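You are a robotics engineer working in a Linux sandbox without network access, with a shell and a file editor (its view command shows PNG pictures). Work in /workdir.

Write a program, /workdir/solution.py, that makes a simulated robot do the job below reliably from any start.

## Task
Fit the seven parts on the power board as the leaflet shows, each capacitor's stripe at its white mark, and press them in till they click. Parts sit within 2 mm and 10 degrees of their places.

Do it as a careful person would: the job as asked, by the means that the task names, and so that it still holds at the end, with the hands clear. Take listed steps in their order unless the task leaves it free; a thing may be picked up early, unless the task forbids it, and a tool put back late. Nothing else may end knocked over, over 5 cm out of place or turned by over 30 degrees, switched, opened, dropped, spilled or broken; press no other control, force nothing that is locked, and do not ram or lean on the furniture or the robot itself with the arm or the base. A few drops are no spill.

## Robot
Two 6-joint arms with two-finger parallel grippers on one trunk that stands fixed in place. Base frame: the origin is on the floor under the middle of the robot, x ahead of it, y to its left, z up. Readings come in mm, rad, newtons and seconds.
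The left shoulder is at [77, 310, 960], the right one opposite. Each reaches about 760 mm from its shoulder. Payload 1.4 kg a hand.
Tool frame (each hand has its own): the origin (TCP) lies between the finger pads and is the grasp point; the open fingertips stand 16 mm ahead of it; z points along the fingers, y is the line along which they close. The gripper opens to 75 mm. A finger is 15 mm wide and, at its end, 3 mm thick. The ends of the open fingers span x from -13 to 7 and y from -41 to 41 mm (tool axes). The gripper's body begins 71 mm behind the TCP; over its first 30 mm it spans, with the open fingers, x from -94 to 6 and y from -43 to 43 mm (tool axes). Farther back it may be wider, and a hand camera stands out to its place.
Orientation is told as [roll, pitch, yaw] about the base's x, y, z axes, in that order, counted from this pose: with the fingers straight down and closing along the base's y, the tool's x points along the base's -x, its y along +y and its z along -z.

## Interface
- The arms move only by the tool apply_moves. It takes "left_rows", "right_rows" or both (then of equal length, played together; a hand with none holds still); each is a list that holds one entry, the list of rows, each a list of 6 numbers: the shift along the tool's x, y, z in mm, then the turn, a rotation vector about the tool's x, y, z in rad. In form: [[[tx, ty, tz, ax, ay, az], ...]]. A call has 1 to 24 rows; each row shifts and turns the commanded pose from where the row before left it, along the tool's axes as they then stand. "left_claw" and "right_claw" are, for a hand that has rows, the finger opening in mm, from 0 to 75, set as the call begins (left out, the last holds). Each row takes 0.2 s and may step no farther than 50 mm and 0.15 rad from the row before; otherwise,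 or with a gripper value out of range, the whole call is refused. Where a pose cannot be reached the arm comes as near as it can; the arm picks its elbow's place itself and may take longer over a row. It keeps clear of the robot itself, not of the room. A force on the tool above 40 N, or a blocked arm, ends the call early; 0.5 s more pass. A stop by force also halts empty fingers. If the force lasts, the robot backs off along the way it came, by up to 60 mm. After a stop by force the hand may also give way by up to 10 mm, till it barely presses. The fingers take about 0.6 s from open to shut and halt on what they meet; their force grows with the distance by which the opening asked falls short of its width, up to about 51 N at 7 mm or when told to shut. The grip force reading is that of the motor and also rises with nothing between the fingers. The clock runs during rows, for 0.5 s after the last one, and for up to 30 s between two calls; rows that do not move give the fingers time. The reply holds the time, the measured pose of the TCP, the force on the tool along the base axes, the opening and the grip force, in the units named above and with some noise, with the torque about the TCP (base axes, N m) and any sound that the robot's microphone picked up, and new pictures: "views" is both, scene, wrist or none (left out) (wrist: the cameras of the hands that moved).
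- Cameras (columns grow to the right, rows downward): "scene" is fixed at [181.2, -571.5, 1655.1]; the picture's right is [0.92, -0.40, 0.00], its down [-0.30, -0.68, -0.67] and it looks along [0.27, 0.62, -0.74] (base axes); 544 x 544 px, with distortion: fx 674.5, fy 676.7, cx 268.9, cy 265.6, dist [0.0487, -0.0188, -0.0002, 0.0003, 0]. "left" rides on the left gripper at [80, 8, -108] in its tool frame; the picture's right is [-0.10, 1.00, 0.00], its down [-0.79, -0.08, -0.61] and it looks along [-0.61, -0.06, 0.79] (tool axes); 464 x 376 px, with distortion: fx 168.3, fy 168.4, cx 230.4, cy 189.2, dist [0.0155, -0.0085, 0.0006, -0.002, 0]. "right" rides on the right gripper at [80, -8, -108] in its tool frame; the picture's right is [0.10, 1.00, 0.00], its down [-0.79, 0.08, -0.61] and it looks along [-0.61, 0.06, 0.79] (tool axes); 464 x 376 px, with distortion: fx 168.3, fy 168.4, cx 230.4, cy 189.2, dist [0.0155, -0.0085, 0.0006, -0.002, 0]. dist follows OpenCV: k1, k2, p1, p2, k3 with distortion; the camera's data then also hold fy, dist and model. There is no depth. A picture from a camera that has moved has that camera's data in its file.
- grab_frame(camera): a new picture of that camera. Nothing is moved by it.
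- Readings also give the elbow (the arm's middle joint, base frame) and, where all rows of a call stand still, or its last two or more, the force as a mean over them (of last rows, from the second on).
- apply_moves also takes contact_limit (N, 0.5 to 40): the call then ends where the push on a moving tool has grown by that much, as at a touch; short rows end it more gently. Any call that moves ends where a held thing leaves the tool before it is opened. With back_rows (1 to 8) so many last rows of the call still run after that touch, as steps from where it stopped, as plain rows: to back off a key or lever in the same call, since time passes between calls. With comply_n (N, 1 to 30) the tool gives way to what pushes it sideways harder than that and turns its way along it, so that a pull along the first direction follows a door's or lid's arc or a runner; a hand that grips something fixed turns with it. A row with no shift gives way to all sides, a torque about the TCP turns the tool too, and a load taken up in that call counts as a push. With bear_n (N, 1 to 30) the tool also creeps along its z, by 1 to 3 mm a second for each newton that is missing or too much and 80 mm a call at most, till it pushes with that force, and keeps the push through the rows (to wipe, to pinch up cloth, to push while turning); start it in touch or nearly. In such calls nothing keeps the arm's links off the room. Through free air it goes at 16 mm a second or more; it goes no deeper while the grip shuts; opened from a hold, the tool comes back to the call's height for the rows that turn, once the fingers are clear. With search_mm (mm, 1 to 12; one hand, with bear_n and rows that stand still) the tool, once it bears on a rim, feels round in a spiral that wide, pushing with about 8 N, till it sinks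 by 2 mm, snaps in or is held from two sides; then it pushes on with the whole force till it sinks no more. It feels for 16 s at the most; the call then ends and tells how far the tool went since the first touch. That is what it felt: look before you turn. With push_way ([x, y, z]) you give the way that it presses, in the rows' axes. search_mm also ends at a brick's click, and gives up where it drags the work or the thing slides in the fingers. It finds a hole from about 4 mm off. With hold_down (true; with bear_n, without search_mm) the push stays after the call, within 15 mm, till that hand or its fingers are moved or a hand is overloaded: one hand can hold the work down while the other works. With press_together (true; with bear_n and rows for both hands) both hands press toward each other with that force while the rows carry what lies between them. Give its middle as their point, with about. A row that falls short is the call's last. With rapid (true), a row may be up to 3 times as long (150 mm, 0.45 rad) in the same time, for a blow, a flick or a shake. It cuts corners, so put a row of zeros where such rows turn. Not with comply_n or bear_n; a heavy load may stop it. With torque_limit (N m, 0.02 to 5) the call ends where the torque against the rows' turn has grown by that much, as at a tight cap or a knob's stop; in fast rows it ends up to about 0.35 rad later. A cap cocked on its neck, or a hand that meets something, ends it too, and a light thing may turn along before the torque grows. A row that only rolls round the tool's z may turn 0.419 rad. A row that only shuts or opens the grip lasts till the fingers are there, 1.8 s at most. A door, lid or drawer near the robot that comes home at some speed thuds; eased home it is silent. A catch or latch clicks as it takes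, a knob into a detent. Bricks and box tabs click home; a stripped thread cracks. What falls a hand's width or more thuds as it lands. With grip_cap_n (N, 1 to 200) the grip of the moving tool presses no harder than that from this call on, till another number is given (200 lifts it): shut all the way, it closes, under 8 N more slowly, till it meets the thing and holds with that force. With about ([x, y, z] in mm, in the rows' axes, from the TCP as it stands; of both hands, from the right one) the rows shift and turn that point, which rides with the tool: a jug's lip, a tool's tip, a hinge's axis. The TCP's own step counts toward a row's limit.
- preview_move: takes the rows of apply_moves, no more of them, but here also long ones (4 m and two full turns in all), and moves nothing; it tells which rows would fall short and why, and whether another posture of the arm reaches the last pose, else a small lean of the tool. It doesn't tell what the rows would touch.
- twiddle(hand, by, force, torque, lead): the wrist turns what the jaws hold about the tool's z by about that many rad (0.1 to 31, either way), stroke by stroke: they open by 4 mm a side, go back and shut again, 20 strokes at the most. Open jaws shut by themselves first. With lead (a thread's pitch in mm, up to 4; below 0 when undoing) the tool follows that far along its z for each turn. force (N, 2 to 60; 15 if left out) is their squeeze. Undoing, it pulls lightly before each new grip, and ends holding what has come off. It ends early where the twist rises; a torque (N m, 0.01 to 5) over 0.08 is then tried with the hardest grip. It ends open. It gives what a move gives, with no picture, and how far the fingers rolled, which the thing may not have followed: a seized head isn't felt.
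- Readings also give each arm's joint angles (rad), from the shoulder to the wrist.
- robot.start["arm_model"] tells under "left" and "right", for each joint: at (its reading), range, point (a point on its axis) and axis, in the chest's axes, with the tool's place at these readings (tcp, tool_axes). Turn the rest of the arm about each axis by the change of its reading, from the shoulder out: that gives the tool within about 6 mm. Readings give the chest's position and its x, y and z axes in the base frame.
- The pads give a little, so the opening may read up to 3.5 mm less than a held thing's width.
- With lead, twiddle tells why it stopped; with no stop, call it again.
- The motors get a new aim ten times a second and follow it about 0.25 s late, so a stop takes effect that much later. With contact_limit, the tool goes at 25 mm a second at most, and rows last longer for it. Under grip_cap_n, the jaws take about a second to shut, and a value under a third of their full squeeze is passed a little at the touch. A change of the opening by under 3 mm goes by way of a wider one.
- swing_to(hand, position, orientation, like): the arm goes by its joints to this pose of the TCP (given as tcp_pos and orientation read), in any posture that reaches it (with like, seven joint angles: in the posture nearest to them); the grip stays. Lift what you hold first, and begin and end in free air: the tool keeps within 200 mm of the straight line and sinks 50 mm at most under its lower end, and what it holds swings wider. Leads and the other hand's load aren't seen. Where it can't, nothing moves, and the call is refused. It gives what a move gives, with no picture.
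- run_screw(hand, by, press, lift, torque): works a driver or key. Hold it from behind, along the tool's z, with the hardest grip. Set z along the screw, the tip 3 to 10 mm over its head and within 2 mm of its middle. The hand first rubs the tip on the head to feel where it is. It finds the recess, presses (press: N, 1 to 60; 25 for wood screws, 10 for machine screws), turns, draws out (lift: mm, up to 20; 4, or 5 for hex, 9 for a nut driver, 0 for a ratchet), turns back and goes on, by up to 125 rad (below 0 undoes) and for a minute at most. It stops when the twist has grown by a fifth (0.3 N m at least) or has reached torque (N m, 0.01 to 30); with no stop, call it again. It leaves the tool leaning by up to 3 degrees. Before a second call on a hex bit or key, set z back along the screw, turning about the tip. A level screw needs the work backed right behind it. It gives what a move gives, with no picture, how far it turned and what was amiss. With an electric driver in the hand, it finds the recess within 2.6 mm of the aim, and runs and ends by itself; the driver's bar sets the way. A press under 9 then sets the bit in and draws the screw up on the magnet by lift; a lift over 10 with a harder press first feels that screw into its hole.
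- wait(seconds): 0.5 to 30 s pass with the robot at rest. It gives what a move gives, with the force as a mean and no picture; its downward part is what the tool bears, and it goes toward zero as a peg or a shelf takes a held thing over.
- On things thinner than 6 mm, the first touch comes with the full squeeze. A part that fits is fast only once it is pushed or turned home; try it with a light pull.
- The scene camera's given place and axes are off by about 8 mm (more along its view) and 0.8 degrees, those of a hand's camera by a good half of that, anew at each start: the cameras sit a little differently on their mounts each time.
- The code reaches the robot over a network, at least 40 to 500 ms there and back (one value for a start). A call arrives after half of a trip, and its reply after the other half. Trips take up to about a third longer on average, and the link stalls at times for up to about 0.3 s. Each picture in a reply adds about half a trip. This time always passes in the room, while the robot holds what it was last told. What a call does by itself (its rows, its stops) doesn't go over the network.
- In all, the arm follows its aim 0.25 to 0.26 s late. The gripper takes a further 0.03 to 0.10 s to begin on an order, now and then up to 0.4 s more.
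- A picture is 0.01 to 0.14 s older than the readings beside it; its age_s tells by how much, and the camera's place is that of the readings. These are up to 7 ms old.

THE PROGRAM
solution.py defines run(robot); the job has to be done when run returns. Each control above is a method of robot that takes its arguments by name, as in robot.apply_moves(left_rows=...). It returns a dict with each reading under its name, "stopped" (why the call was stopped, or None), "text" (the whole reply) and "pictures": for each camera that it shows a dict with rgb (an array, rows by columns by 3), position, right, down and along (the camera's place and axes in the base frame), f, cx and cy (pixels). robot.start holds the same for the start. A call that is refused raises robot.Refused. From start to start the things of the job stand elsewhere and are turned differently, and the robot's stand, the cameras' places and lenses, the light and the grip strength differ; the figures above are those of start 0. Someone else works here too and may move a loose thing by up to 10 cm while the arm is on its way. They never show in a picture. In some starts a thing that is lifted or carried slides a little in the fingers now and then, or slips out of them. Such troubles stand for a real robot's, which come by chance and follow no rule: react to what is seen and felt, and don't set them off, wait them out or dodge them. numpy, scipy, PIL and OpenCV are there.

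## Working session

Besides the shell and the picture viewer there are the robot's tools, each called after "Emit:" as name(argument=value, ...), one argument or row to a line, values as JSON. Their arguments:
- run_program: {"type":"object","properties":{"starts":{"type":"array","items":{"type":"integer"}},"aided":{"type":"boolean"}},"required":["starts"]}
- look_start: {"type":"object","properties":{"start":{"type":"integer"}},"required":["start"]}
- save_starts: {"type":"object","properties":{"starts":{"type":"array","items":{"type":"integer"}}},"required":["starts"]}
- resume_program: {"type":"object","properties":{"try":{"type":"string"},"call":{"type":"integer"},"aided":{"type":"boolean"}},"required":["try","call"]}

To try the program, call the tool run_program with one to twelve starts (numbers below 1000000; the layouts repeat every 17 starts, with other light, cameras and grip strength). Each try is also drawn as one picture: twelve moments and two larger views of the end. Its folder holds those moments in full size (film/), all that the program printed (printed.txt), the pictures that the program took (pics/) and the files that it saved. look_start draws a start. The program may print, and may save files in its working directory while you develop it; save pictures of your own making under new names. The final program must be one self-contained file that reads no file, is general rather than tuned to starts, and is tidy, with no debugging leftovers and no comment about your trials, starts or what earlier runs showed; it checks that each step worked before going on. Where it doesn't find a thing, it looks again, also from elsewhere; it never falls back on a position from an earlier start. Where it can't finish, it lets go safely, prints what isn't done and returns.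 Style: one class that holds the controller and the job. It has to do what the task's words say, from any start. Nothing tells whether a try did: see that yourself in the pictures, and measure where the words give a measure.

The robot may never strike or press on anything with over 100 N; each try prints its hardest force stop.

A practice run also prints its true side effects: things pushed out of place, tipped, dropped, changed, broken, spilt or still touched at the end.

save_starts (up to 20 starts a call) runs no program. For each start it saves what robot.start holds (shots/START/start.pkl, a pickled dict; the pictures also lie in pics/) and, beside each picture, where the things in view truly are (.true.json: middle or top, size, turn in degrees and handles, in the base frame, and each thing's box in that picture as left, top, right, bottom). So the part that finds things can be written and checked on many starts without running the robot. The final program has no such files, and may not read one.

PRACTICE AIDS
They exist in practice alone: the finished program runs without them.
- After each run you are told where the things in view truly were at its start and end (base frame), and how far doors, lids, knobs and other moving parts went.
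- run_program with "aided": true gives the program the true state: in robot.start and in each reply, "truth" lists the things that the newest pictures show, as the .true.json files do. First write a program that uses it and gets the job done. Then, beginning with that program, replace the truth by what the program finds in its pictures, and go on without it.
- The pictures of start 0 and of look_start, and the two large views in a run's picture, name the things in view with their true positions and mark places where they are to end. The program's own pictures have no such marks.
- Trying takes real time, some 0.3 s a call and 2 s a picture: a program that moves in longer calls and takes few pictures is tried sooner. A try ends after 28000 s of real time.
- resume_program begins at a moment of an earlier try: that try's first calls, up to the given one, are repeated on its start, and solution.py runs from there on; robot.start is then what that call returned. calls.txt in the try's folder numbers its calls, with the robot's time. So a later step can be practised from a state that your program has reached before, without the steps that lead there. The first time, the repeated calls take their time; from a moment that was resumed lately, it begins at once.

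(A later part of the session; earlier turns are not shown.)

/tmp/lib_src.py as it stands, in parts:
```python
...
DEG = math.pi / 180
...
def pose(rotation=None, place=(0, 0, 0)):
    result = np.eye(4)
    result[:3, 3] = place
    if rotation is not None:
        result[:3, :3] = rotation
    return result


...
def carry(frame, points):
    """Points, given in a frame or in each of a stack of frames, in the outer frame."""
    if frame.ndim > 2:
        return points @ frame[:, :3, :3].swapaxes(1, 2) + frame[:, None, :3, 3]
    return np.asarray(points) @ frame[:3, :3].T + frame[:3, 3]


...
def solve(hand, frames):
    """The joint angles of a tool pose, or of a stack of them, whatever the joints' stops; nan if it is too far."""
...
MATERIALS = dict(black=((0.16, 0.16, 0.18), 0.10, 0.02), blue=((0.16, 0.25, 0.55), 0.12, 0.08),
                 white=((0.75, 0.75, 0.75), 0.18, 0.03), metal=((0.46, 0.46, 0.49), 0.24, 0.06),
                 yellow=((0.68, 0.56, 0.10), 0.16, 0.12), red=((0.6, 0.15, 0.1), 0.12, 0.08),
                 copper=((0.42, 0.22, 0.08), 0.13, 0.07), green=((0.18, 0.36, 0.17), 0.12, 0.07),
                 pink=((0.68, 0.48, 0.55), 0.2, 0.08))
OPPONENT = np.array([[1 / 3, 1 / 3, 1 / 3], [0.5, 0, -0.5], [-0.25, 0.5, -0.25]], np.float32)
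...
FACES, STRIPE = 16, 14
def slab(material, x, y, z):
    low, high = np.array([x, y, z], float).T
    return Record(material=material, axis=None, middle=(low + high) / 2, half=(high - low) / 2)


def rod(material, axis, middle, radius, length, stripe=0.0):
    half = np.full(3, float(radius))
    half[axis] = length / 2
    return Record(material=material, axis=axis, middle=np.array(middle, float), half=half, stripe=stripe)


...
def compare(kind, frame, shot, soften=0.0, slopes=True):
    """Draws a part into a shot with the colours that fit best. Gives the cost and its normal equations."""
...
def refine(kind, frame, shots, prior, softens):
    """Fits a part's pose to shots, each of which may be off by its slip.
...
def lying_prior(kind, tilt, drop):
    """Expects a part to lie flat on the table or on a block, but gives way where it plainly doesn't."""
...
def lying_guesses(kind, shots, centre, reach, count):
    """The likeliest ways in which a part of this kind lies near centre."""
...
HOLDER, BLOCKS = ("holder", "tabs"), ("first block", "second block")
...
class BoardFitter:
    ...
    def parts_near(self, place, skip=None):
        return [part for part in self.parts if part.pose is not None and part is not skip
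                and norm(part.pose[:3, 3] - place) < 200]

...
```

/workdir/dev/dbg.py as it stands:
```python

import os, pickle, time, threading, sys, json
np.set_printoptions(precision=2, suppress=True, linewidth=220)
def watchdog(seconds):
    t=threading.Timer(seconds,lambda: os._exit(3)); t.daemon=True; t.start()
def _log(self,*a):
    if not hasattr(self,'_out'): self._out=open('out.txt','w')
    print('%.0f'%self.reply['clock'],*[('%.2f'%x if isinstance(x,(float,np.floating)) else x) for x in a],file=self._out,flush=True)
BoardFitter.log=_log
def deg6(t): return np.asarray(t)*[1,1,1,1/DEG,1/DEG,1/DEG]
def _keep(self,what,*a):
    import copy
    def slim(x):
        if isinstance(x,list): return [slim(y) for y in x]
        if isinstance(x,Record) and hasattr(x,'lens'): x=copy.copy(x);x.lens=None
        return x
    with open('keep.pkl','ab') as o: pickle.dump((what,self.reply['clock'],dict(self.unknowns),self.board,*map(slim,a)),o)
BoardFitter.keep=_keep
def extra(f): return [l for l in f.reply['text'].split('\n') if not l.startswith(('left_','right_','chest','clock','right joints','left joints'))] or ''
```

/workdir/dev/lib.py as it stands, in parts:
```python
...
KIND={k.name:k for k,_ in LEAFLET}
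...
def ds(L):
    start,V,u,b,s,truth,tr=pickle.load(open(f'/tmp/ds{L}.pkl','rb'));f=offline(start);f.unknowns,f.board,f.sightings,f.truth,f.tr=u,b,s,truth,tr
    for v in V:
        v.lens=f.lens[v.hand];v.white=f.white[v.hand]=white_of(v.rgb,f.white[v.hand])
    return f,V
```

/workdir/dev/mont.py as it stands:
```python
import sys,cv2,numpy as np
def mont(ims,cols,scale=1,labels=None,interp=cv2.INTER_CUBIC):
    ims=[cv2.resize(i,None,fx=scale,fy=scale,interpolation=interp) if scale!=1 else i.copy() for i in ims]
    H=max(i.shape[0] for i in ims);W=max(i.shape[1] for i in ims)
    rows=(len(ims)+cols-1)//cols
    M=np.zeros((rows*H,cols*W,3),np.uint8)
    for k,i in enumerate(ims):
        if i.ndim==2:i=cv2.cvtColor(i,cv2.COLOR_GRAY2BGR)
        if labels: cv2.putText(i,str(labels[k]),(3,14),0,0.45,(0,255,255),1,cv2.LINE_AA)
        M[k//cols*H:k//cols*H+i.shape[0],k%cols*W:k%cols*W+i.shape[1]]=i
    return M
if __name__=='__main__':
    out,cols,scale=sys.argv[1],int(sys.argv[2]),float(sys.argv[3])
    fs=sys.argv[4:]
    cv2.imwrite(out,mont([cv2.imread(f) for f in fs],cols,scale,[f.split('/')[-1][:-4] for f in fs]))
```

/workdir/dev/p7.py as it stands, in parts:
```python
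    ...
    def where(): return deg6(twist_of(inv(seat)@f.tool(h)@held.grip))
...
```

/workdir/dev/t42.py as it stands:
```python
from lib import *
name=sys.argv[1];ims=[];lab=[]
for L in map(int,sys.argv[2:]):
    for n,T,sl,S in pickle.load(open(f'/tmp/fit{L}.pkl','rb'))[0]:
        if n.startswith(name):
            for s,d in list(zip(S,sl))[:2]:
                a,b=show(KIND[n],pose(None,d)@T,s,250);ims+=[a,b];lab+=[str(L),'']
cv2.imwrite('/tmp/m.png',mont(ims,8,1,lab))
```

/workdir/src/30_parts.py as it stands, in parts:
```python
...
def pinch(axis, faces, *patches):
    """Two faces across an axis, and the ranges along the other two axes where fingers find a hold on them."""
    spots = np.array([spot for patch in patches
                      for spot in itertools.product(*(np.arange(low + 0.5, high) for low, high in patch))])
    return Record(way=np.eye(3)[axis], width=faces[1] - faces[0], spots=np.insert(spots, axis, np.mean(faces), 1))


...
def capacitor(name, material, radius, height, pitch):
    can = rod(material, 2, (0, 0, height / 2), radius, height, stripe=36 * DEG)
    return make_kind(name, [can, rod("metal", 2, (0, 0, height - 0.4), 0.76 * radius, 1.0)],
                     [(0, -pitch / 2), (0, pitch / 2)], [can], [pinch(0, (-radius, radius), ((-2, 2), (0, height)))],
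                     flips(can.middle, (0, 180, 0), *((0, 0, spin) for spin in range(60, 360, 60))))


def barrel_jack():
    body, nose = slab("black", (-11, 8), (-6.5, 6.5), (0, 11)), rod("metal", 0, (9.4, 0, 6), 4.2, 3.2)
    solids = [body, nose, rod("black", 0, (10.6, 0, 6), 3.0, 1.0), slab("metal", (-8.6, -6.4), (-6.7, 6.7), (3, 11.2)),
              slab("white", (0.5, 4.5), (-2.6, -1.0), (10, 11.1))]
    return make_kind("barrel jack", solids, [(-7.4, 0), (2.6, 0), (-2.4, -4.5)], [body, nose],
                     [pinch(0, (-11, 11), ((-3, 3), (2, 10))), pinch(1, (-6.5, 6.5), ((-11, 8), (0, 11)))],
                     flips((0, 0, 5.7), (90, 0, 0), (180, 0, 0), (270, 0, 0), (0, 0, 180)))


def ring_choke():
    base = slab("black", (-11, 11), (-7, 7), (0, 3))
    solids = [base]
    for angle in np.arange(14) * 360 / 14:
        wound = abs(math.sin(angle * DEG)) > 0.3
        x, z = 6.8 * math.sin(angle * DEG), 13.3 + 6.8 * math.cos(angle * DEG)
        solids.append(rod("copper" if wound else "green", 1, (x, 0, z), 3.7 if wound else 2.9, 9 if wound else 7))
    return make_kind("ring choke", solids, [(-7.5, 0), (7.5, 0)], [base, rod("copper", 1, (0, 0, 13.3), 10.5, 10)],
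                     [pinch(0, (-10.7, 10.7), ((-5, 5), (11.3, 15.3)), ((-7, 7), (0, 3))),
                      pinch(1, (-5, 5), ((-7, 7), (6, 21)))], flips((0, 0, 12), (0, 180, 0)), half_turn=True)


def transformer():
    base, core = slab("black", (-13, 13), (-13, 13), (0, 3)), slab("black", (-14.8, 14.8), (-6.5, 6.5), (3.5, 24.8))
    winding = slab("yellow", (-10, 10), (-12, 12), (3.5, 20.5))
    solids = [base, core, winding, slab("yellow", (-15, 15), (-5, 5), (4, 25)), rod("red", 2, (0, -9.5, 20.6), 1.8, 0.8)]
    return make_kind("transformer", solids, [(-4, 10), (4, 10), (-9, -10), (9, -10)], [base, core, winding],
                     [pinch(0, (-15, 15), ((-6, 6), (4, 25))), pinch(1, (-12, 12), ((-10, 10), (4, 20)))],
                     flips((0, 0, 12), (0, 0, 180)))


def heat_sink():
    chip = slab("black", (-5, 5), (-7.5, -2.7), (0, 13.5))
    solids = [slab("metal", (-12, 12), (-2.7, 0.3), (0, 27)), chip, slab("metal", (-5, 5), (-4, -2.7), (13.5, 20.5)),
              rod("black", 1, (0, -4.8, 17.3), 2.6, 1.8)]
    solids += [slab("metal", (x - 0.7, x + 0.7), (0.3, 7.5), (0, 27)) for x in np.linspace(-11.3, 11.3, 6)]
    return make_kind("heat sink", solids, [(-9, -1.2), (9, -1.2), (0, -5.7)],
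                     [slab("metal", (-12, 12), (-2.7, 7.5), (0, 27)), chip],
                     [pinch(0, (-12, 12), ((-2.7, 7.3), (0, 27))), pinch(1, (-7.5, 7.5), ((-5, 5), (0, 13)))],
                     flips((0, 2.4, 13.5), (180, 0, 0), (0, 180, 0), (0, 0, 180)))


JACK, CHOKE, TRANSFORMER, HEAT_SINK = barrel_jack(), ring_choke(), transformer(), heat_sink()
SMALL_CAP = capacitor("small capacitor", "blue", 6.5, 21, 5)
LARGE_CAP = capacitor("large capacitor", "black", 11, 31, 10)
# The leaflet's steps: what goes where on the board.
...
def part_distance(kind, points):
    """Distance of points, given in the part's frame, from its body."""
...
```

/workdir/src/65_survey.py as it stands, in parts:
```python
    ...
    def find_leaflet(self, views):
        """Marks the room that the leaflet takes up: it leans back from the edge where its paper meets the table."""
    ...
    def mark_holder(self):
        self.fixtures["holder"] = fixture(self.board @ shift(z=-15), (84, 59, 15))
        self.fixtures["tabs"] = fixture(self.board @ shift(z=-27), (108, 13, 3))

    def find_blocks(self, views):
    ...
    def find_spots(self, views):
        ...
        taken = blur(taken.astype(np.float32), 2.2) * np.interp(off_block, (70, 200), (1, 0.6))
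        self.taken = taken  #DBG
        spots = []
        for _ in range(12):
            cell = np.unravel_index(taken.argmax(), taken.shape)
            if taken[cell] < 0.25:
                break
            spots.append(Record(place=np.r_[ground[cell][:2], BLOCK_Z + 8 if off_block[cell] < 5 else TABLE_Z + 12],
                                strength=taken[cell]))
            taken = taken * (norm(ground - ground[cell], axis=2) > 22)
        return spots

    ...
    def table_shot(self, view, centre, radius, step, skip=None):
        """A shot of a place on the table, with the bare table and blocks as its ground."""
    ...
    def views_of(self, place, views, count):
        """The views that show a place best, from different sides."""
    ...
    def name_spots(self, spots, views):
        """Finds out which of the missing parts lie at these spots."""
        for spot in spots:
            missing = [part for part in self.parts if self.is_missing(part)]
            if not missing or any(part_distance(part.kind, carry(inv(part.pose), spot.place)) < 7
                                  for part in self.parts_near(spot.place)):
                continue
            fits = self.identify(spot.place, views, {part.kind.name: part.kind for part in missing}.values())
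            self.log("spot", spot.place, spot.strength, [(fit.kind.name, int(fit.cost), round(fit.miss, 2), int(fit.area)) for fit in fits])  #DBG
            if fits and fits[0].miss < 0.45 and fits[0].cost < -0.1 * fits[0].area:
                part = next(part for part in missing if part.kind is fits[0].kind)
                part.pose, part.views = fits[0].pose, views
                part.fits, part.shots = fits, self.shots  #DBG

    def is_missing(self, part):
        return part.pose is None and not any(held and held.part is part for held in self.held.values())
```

View /tmp/m.png

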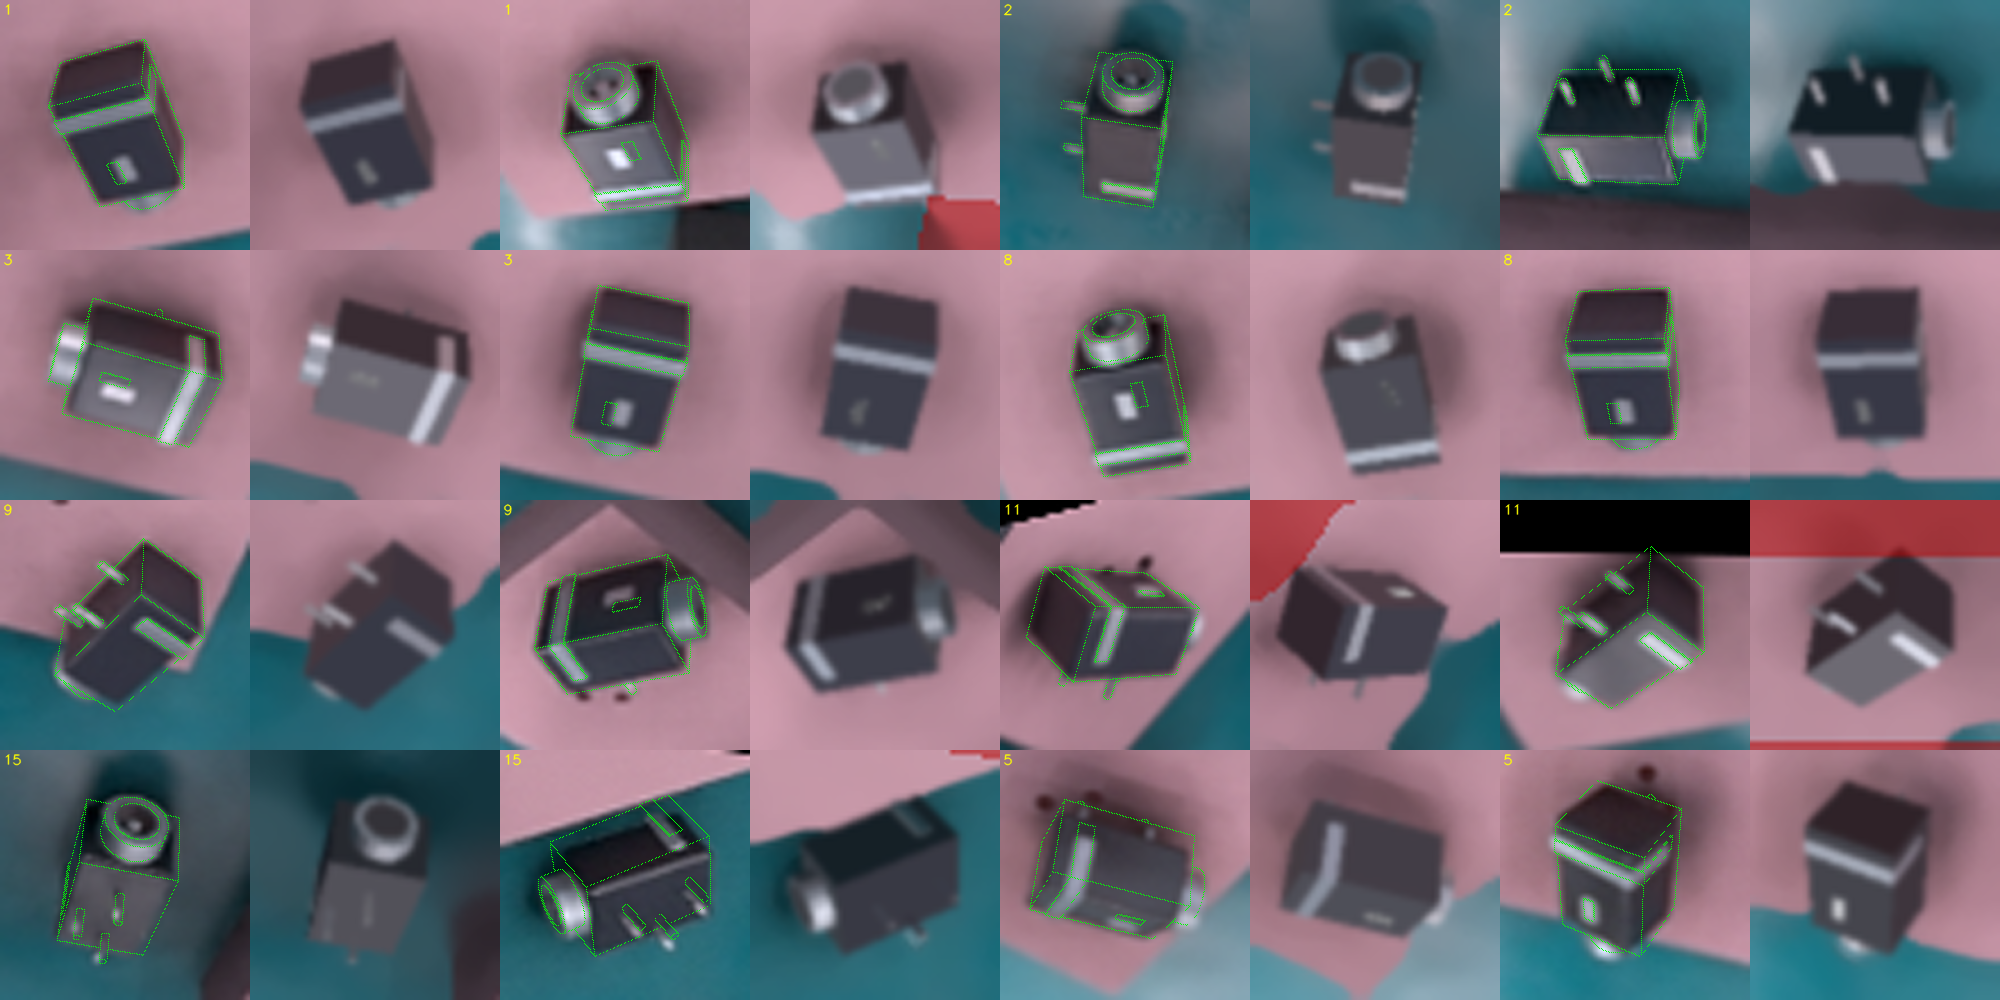

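```bash
cd /workdir/dev; cat > t43.py <<'EOF'
from lib import *
def mk(k,solids):
    import copy;k=copy.copy(k);k.solids=solids+[rod("metal",2,(x,y,-2.2),.55,4.4) for x,y,_ in k.tips]
    mats=["white" if face>=STRIPE else s.material for s in k.solids for face in range(FACES)];sh=[MATERIALS[m] for m in mats]
    k.colours=np.array([c for c,_,_ in sh])@OPPONENT.T;k.spreads=np.array([(l,h,h*.6) for _,l,h in sh]);return k
def jack(x0=-11,x1=8,w=6.5,h=11,nz=6,nr=4.2,nx=11,hr=3,b0=-8.6,b1=-6.4,bz=3,l0=.5,l1=4.5,ly=0,lw=1):
    return [slab("black",(x0,x1),(-w,w),(0,h)),rod("metal",0,(nx-1.7,0,nz),nr,3.4),rod("black",0,(nx-.4,0,nz),hr,1.),slab("metal",(b0,b1),(-w-.2,w+.2),(bz,h+.2)),slab("white",(l0,l1),(ly-lw,ly+lw),(10,h+.1))]
def choke(bx=11,by=7,bz=3,cz=13.3,R=6.8,r1=3.7,r2=2.9,w1=9,w2=7,cr=3.0):
    S=[slab("black",(-bx,bx),(-by,by),(0,bz))]
    for a in np.arange(14)*360/14:
        wound=abs(math.sin(a*DEG))>.3;S.append(rod("copper" if wound else "green",1,(R*math.sin(a*DEG),0,cz+R*math.cos(a*DEG)),r1 if wound else r2,w1 if wound else w2))
    return S
def trans(bx=13,by=13,bz=3,cx=14.8,cy=6.5,c0=3.5,c1=24.8,wx=10,wy=12,w0=3.5,w1=20.5,ty=5,t0=4,dy=-9.5,dr=1.8,dx=0):
    return [slab("black",(-bx,bx),(-by,by),(0,bz)),slab("black",(-cx,cx),(-cy,cy),(c0,c1)),slab("yellow",(-wx,wx),(-wy,wy),(w0,w1)),slab("yellow",(-cx-.2,cx+.2),(-ty,ty),(t0,c1+.2)),rod("red",2,(dx,dy,w1+.1),dr,.8)]
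def sink(w=12,p0=-2.7,p1=.3,h=27,z0=0,f1=7.5,ft=.7,cx=5,cy=-7.5,c0=0,c1=13.5,ty=-4,t1=20.5,sz=17.3,sr=2.6,sy=-5.7):
    return [slab("metal",(-w,w),(p0,p1),(z0,h)),slab("black",(-cx,cx),(cy,p0),(c0,c1)),slab("metal",(-cx,cx),(ty,p0),(c1,t1)),rod("black",1,(0,sy+1,sz),sr,2)]+[slab("metal",(x-ft,x+ft),(p1,f1),(z0,h)) for x in np.linspace(ft-w,w-ft,6)]
def small(r=6.5,h=21,z0=0,st=3.6,tr=4.94): return [rod("blue",2,(0,0,(h+z0)/2),r,h-z0,stripe=st*10*DEG),rod("metal",2,(0,0,h-.4),tr,1.)]
def large(r=11,h=31,z0=0,st=3.6,tr=8.36): return [rod("black",2,(0,0,(h+z0)/2),r,h-z0,stripe=st*10*DEG),rod("metal",2,(0,0,h-.4),tr,1.)]
B={'barrel jack':jack,'ring choke':choke,'transformer':trans,'heat sink':sink,'small capacitor':small,'large capacitor':large}
import inspect
BAD={(2,'heat sink'),(6,'heat sink'),(13,'large capacitor'),(0,'heat sink')}
for key in sys.argv[1:]:
    name=[n for n in B if n.startswith(key)][0];b=B[name];P={k:float(v.default) for k,v in inspect.signature(b).parameters.items()};P0=dict(P)
    D=[[T,S[:3]] for L in range(17) if L not in(12,14) for n,T,sl,S in pickle.load(open(f'/tmp/fit{L}.pkl','rb'))[0] if n==name and (L,n) not in BAD][:16]
    def total(P):
        k=mk(KIND[name],b(**P));c=0
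        for T,S,sl in D:
            N=np.diag([.01]*3+[3.]*3);p=np.zeros(6)
            for s,d in zip(S,sl):
                r=compare(k,pose(None,d)@T,s);c+=r.cost;N=N+r.normal;p=p+r.pull
            c-=p@np.linalg.solve(N,p)
        return c+sum(20*(P[k]-P0[k])**2 for k in P)
    t=time.time()
    for rnd,st in enumerate((.5,.35,.25)):
        k=mk(KIND[name],b(**P))
        for d in D:
            r=refine(k,d[0],d[1],lying_prior(k,.03,2),(0,0));d[0]=r.pose;d[2:]=[r.slips]
        c=total(P);print(name,rnd,int(c),'%.0fs'%(time.time()-t),flush=True)
        for key in P:
            a,z=total({**P,key:P[key]-st}),total({**P,key:P[key]+st});cur=a+z-2*c
            mv=np.clip(st*(a-z)/2/cur,-2*st,2*st) if cur>0 else st*np.sign(a-z)
            n=total({**P,key:P[key]+mv})
            if n<c: P[key]+=mv;c=n
    print(name,int(c),{k:(P0[k],round(float(v),2)) for k,v in P.items()},flush=True)
EOF
(export OMP_NUM_THREADS=1; timeout 570 python3 t43.py barrel heat small > /tmp/o1.txt & timeout 570 python3 t43.py ring large trans > /tmp/o2.txt; wait); cat /tmp/o1.txt /tmp/o2.txt; python3 t42.py ring 1 2 3 8 9 11 15 5; cp /tmp/m.png /tmp/m1.png;  python3 t42.py trans 1 2 3 8; cp /tmp/m.png /tmp/m2.png; python3 t42.py heat 1 5 8 10 13 15 6 16
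```

```text
barrel jack 0 -310241 2s
barrel jack 1 -318371 17s
barrel jack 2 -319577 34s
barrel jack -319801 {'x0': (-11.0, -11.07), 'x1': (8.0, 7.07), 'w': (6.5, 6.29), 'h': (11.0, 11.06), 'nz': (6.0, 5.87), 'nr': (4.2, 4.55), 'nx': (11.0, 10.99), 'hr': (3.0, 2.75), 'b0': (-8.6, -8.51), 'b1': (-6.4, -6.17), 'bz': (3.0, 3.15), 'l0': (0.5, -0.51), 'l1': (4.5, 3.55), 'ly': (0.0, 0.03), 'lw': (1.0, 1.02)}
heat sink 0 -369561 2s
heat sink 1 -374621 36s
heat sink 2 -374941 70s
heat sink -375256 {'w': (12.0, 11.89), 'p0': (-2.7, -2.63), 'p1': (0.3, 0.53), 'h': (27.0, 27.28), 'z0': (0.0, -0.34), 'f1': (7.5, 7.3), 'ft': (0.7, 0.73), 'cx': (5.0, 5.1), 'cy': (-7.5, -7.21), 'c0': (0.0, -0.18), 'c1': (13.5, 13.43), 'ty': (-4.0, -3.54), 't1': (20.5, 20.35), 'sz': (17.3, 17.0), 'sr': (2.6, 2.55), 'sy': (-5.7, -5.76)}
small capacitor 0 -323336 1s
small capacitor 1 -326415 7s
small capacitor 2 -325879 13s
small capacitor -325911 {'r': (6.5, 6.42), 'h': (21.0, 21.11), 'z0': (0.0, -0.16), 'st': (3.6, 3.14), 'tr': (4.94, 4.53)}
ring choke 0 -489895 4s
ring choke 1 -495835 35s
ring choke 2 -500756 61s
ring choke -501822 {'bx': (11.0, 10.73), 'by': (7.0, 6.99), 'bz': (3.0, 2.94), 'cz': (13.3, 13.64), 'R': (6.8, 7.08), 'r1': (3.7, 2.99), 'r2': (2.9, 3.21), 'w1': (9.0, 8.01), 'w2': (7.0, 5.65), 'cr': (3.0, 3.0)}
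large capacitor 0 -698791 2s
large capacitor 1 -711993 10s
large capacitor 2 -712359 20s
large capacitor -712877 {'r': (11.0, 10.76), 'h': (31.0, 31.52), 'z0': (0.0, -0.57), 'st': (3.6, 3.18), 'tr': (8.36, 7.79)}
transformer 0 -1304887 3s
transformer 1 -1383123 35s
transformer 2 -1423094 71s
transformer -1428914 {'bx': (13.0, 12.75), 'by': (13.0, 12.99), 'bz': (3.0, 3.85), 'cx': (14.8, 14.92), 'cy': (6.5, 5.8), 'c0': (3.5, 3.76), 'c1': (24.8, 25.41), 'wx': (10.0, 9.6), 'wy': (12.0, 11.2), 'w0': (3.5, 5.7), 'w1': (20.5, 21.25), 'ty': (5.0, 4.34), 't0': (4.0, 5.84), 'dy': (-9.5, -8.24), 'dr': (1.8, 2.37), 'dx': (0.0, 0.12)}
```

View /tmp/m1.png

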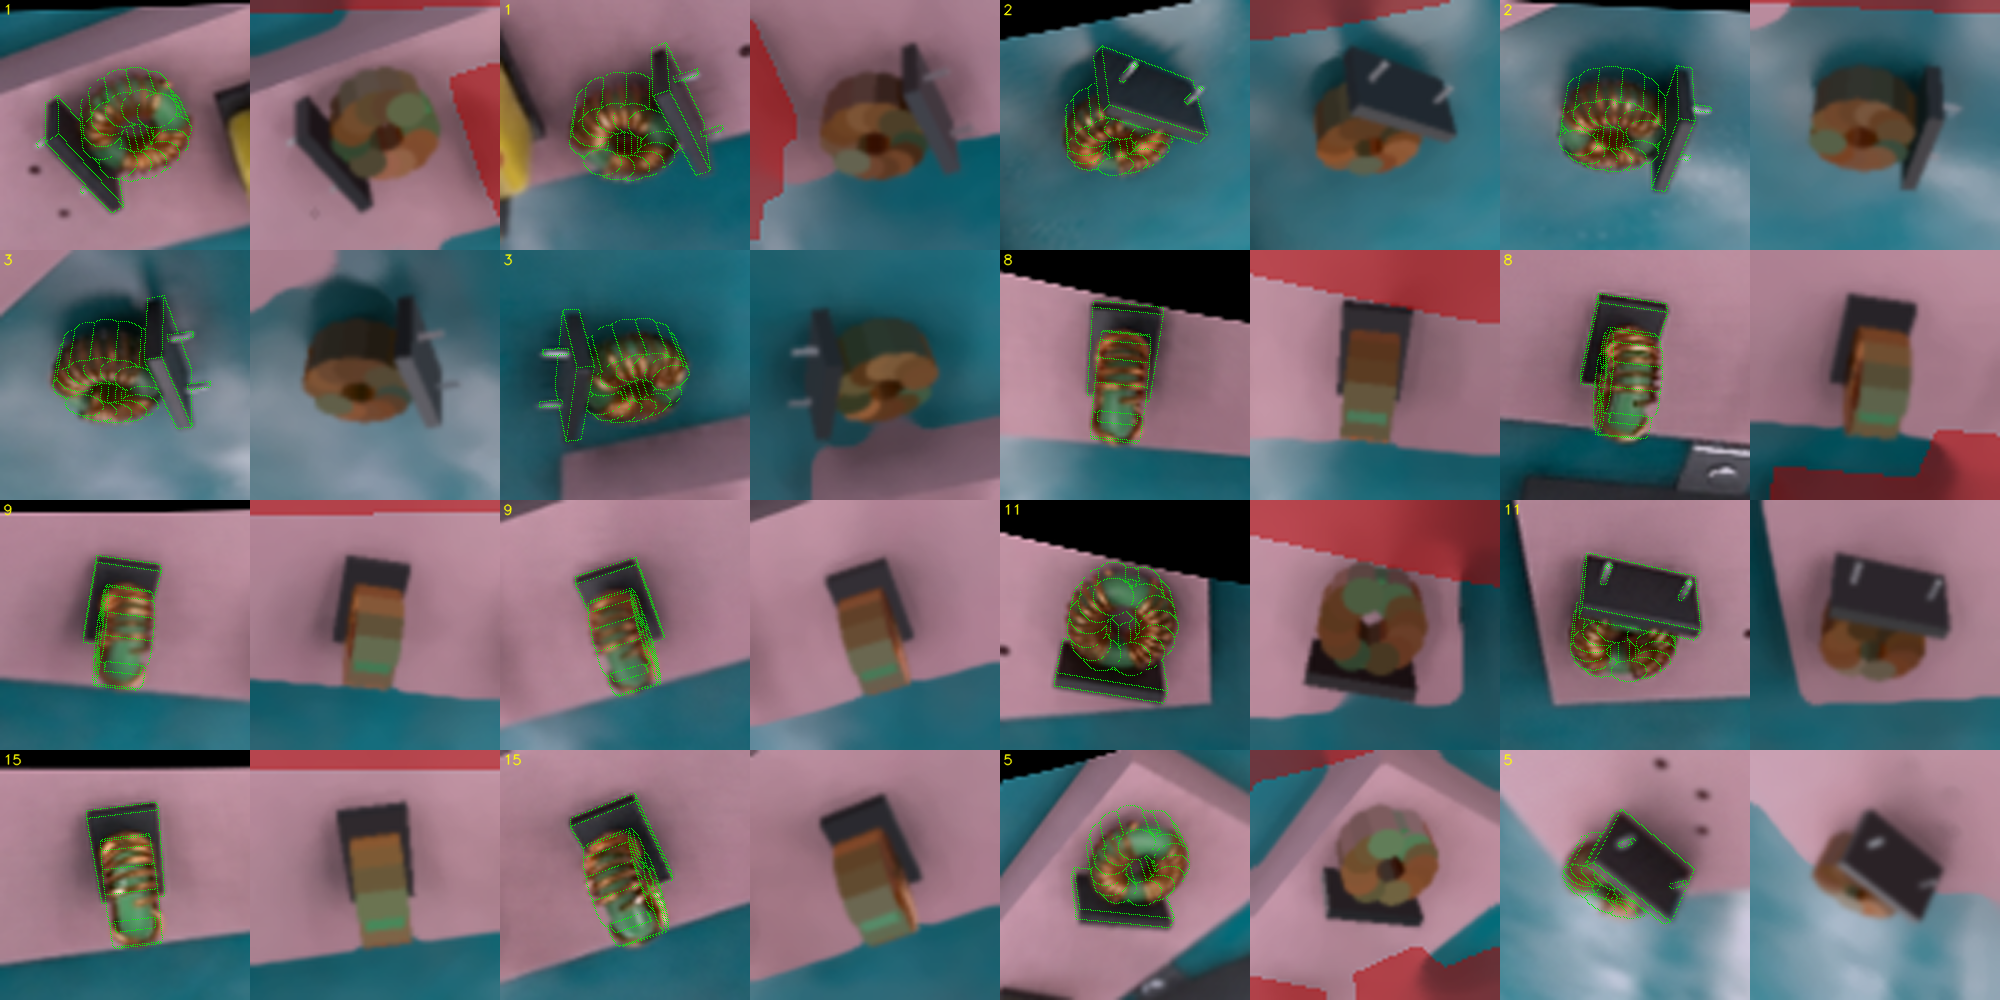

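```bash
cd /workdir; python3 - <<'EOF'
p='src/30_parts.py';s=open(p).read()
def R(a,b):
    global s
    assert a in s,a
    s=s.replace(a,b)
R("stripe=36 * DEG","stripe=31.5 * DEG");R("0.76 * radius","0.7 * radius")
R('''slab("black", (-11, 8), (-6.5, 6.5), (0, 11)), rod("metal", 0, (9.4, 0, 6), 4.2, 3.2)''','''slab("black", (-11, 7), (-6.4, 6.4), (0, 11)), rod("metal", 0, (9, 0, 5.9), 4.5, 4)''')
R('''rod("black", 0, (10.6, 0, 6), 3.0, 1.0), slab("metal", (-8.6, -6.4), (-6.7, 6.7), (3, 11.2)),
              slab("white", (0.5, 4.5), (-2.6, -1.0), (10, 11.1))]''','''rod("black", 0, (10.6, 0, 5.9), 2.75, 1.0), slab("metal", (-8.5, -6.2), (-6.6, 6.6), (3.1, 11.2)),
              slab("metal", (-0.5, 3.5), (-1, 1), (10, 11.1))]''')
R("((-11, 8), (0, 11))","((-11, 7), (0, 11))")
R("x, z = 6.8 * math.sin(angle * DEG), 13.3 + 6.8 * math.cos(angle * DEG)","x, z = 7.1 * math.sin(angle * DEG), 13.6 + 7.1 * math.cos(angle * DEG)")
R("3.7 if wound else 2.9, 9 if wound else 7)","3.1, 8 if wound else 5.8)")
R("(0, 0, 13.3), 10.5, 10)","(0, 0, 13.6), 10.4, 10)")
R('''slab("black", (-13, 13), (-13, 13), (0, 3)), slab("black", (-14.8, 14.8), (-6.5, 6.5), (3.5, 24.8))''','''slab("black", (-13, 13), (-13, 13), (0, 3.9)), slab("black", (-14.9, 14.9), (-5.9, 5.9), (3.9, 25.1))''')
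R("(-10, 10), (-12, 12), (3.5, 20.5))","(-9.6, 9.6), (-11.2, 11.2), (5.5, 21.2))")
R('''slab("yellow", (-15, 15), (-5, 5), (4, 25)), rod("red", 2, (0, -9.5, 20.6), 1.8, 0.8)]''','''slab("yellow", (-15.1, 15.1), (-4.3, 4.3), (5.8, 25.3)),
              rod("red", 2, (0, -8.2, 21.3), 2.3, 0.8)]''')
R("pinch(1, (-12, 12), ((-10, 10), (4, 20)))","pinch(1, (-11.5, 11.5), ((-9, 9), (6, 21)))")
R('''slab("black", (-5, 5), (-7.5, -2.7), (0, 13.5))''','''slab("black", (-5.1, 5.1), (-7.3, -2.6), (0, 13.5))''')
R('''slab("metal", (-12, 12), (-2.7, 0.3), (0, 27)), chip, slab("metal", (-5, 5), (-4, -2.7), (13.5, 20.5)),
              rod("black", 1, (0, -4.8, 17.3), 2.6, 1.8)]''','''slab("metal", (-12, 12), (-2.6, 0.5), (0, 27.3)), chip, slab("metal", (-5.1, 5.1), (-3.6, -2.6), (13.5, 20.4)),
              rod("black", 1, (0, -4.7, 17.1), 2.55, 2)]''')
R("(0.3, 7.5), (0, 27)) for x","(0.5, 7.4), (0, 27.3)) for x")
R('''[slab("metal", (-12, 12), (-2.7, 7.5), (0, 27)), chip]''','''[slab("metal", (-12, 12), (-2.6, 7.4), (0, 27.3)), chip]''')
R('"blue", 6.5, 21, 5)','"blue", 6.5, 21.2, 5)');R('"black", 11, 31, 10)','"black", 11, 31.5, 10)')
open(p,'w').write(s)
p='src/65_survey.py';s=open(p).read()
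R('''        for spot in spots:
            missing = [part for part in self.parts if self.is_missing(part)]
            if not missing or any(part_distance(part.kind, carry(inv(part.pose), spot.place)) < 7
                                  for part in self.parts_near(spot.place)):
                continue
''','''        for spot in spots[:8] + spots:
            missing = [part for part in self.parts if self.is_missing(part)]
            if len(missing) in (0, spot.tried_with) or any(part_distance(part.kind, carry(inv(part.pose), spot.place)) < 7
                                                           for part in self.parts_near(spot.place)):
                continue
            spot.tried_with = len(missing)
''')
R("strength=taken[cell]))","strength=taken[cell], tried_with=0))")
open(p,'w').write(s)
EOF
cd dev; cat > t44.py <<'EOF'
from lib import *
ims=[];lab=[]
for L,name in ((7,'barrel'),(2,'heat'),(12,'trans'),(12,'heat')):
    f,V=ds(L);W=[v for v in V if v.tag!='close'];f.mark_holder();f.find_leaflet(W[2:8]+W[-8:]);f.find_blocks(W[-14:]+W[2:8])
    off=np.mean([f.fixtures[n].pose[:3,3]-min((x['centre'] for k,x in f.tr.items() if 'block' in k),key=lambda c:norm(f.fixtures[n].pose[:3,3]-c)) for n in BLOCKS],0)*(1,1,0)
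    x=[x for x in f.truth if x['name'].startswith(name)][0];c=np.array(x['centre'])+off
    S=[f.table_shot(v,c,38,1.4) for v,_,d in f.views_of(c,V,4)];print([(v.hand,v.tag,v.n,int(d)) for v,_,d in f.views_of(c,V,4)],[(v.hand[0],v.n) for v in V if v.tag=='close'],[int(g.cost) for g in lying_guesses(KIND[x['name']],S,c,12,5)])
    for s in S:
        back=inv(OPPONENT).T
        for a in (s.rgb*np.where(s.usable,1,.4)[...,None],s.ground@back):
            ims.append(cv2.resize((255*np.clip(a,0,1)[...,::-1]).astype(np.uint8),(230,230),interpolation=cv2.INTER_CUBIC));lab.append(f'{L}')
cv2.imwrite('/tmp/m.png',mont(ims,8,1,lab))
EOF
python3 t44.py
```

```text
[('right', 'close', 44, 102), ('right', 'close', 43, 122), ('right', 'close', 41, 159), ('right', 'close', 36, 210)] [('l', 22), ('l', 24), ('l', 25), ('l', 27), ('l', 29), ('l', 31), ('l', 33), ('r', 36), ('r', 38), ('r', 39), ('r', 41), ('r', 43), ('r', 44)] []
[('left', 'close', 37, 89), ('left', 'close', 36, 125), ('left', 'close', 34, 152), ('left', '', 8, 340)] [('l', 29), ('l', 31), ('l', 32), ('l', 33), ('l', 34), ('l', 36), ('l', 37), ('r', 39), ('r', 41), ('r', 43), ('r', 45), ('r', 47), ('r', 49), ('r', 50)] [-41, -40, -38, -38, -38]
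[('right', '', 14, 209), ('left', '', 1, 256), ('right', '', 18, 278), ('left', '', 8, 248)] [('l', 30), ('l', 31), ('l', 32), ('l', 33), ('l', 34), ('l', 35), ('l', 36), ('l', 37), ('l', 38), ('r', 40), ('r', 42), ('r', 43), ('r', 45), ('r', 46), ('r', 47), ('r', 49), ('r', 50)] [-499, -499, -411, -397, -390]
[('left', '', 3, 224), ('right', '', 18, 280), ('right', '', 20, 256), ('left', '', 1, 276)] [('l', 30), ('l', 31), ('l', 32), ('l', 33), ('l', 34), ('l', 35), ('l', 36), ('l', 37), ('l', 38), ('r', 40), ('r', 42), ('r', 43), ('r', 45), ('r', 46), ('r', 47), ('r', 49), ('r', 50)] [-328, -320, -307, -305, -300]
```

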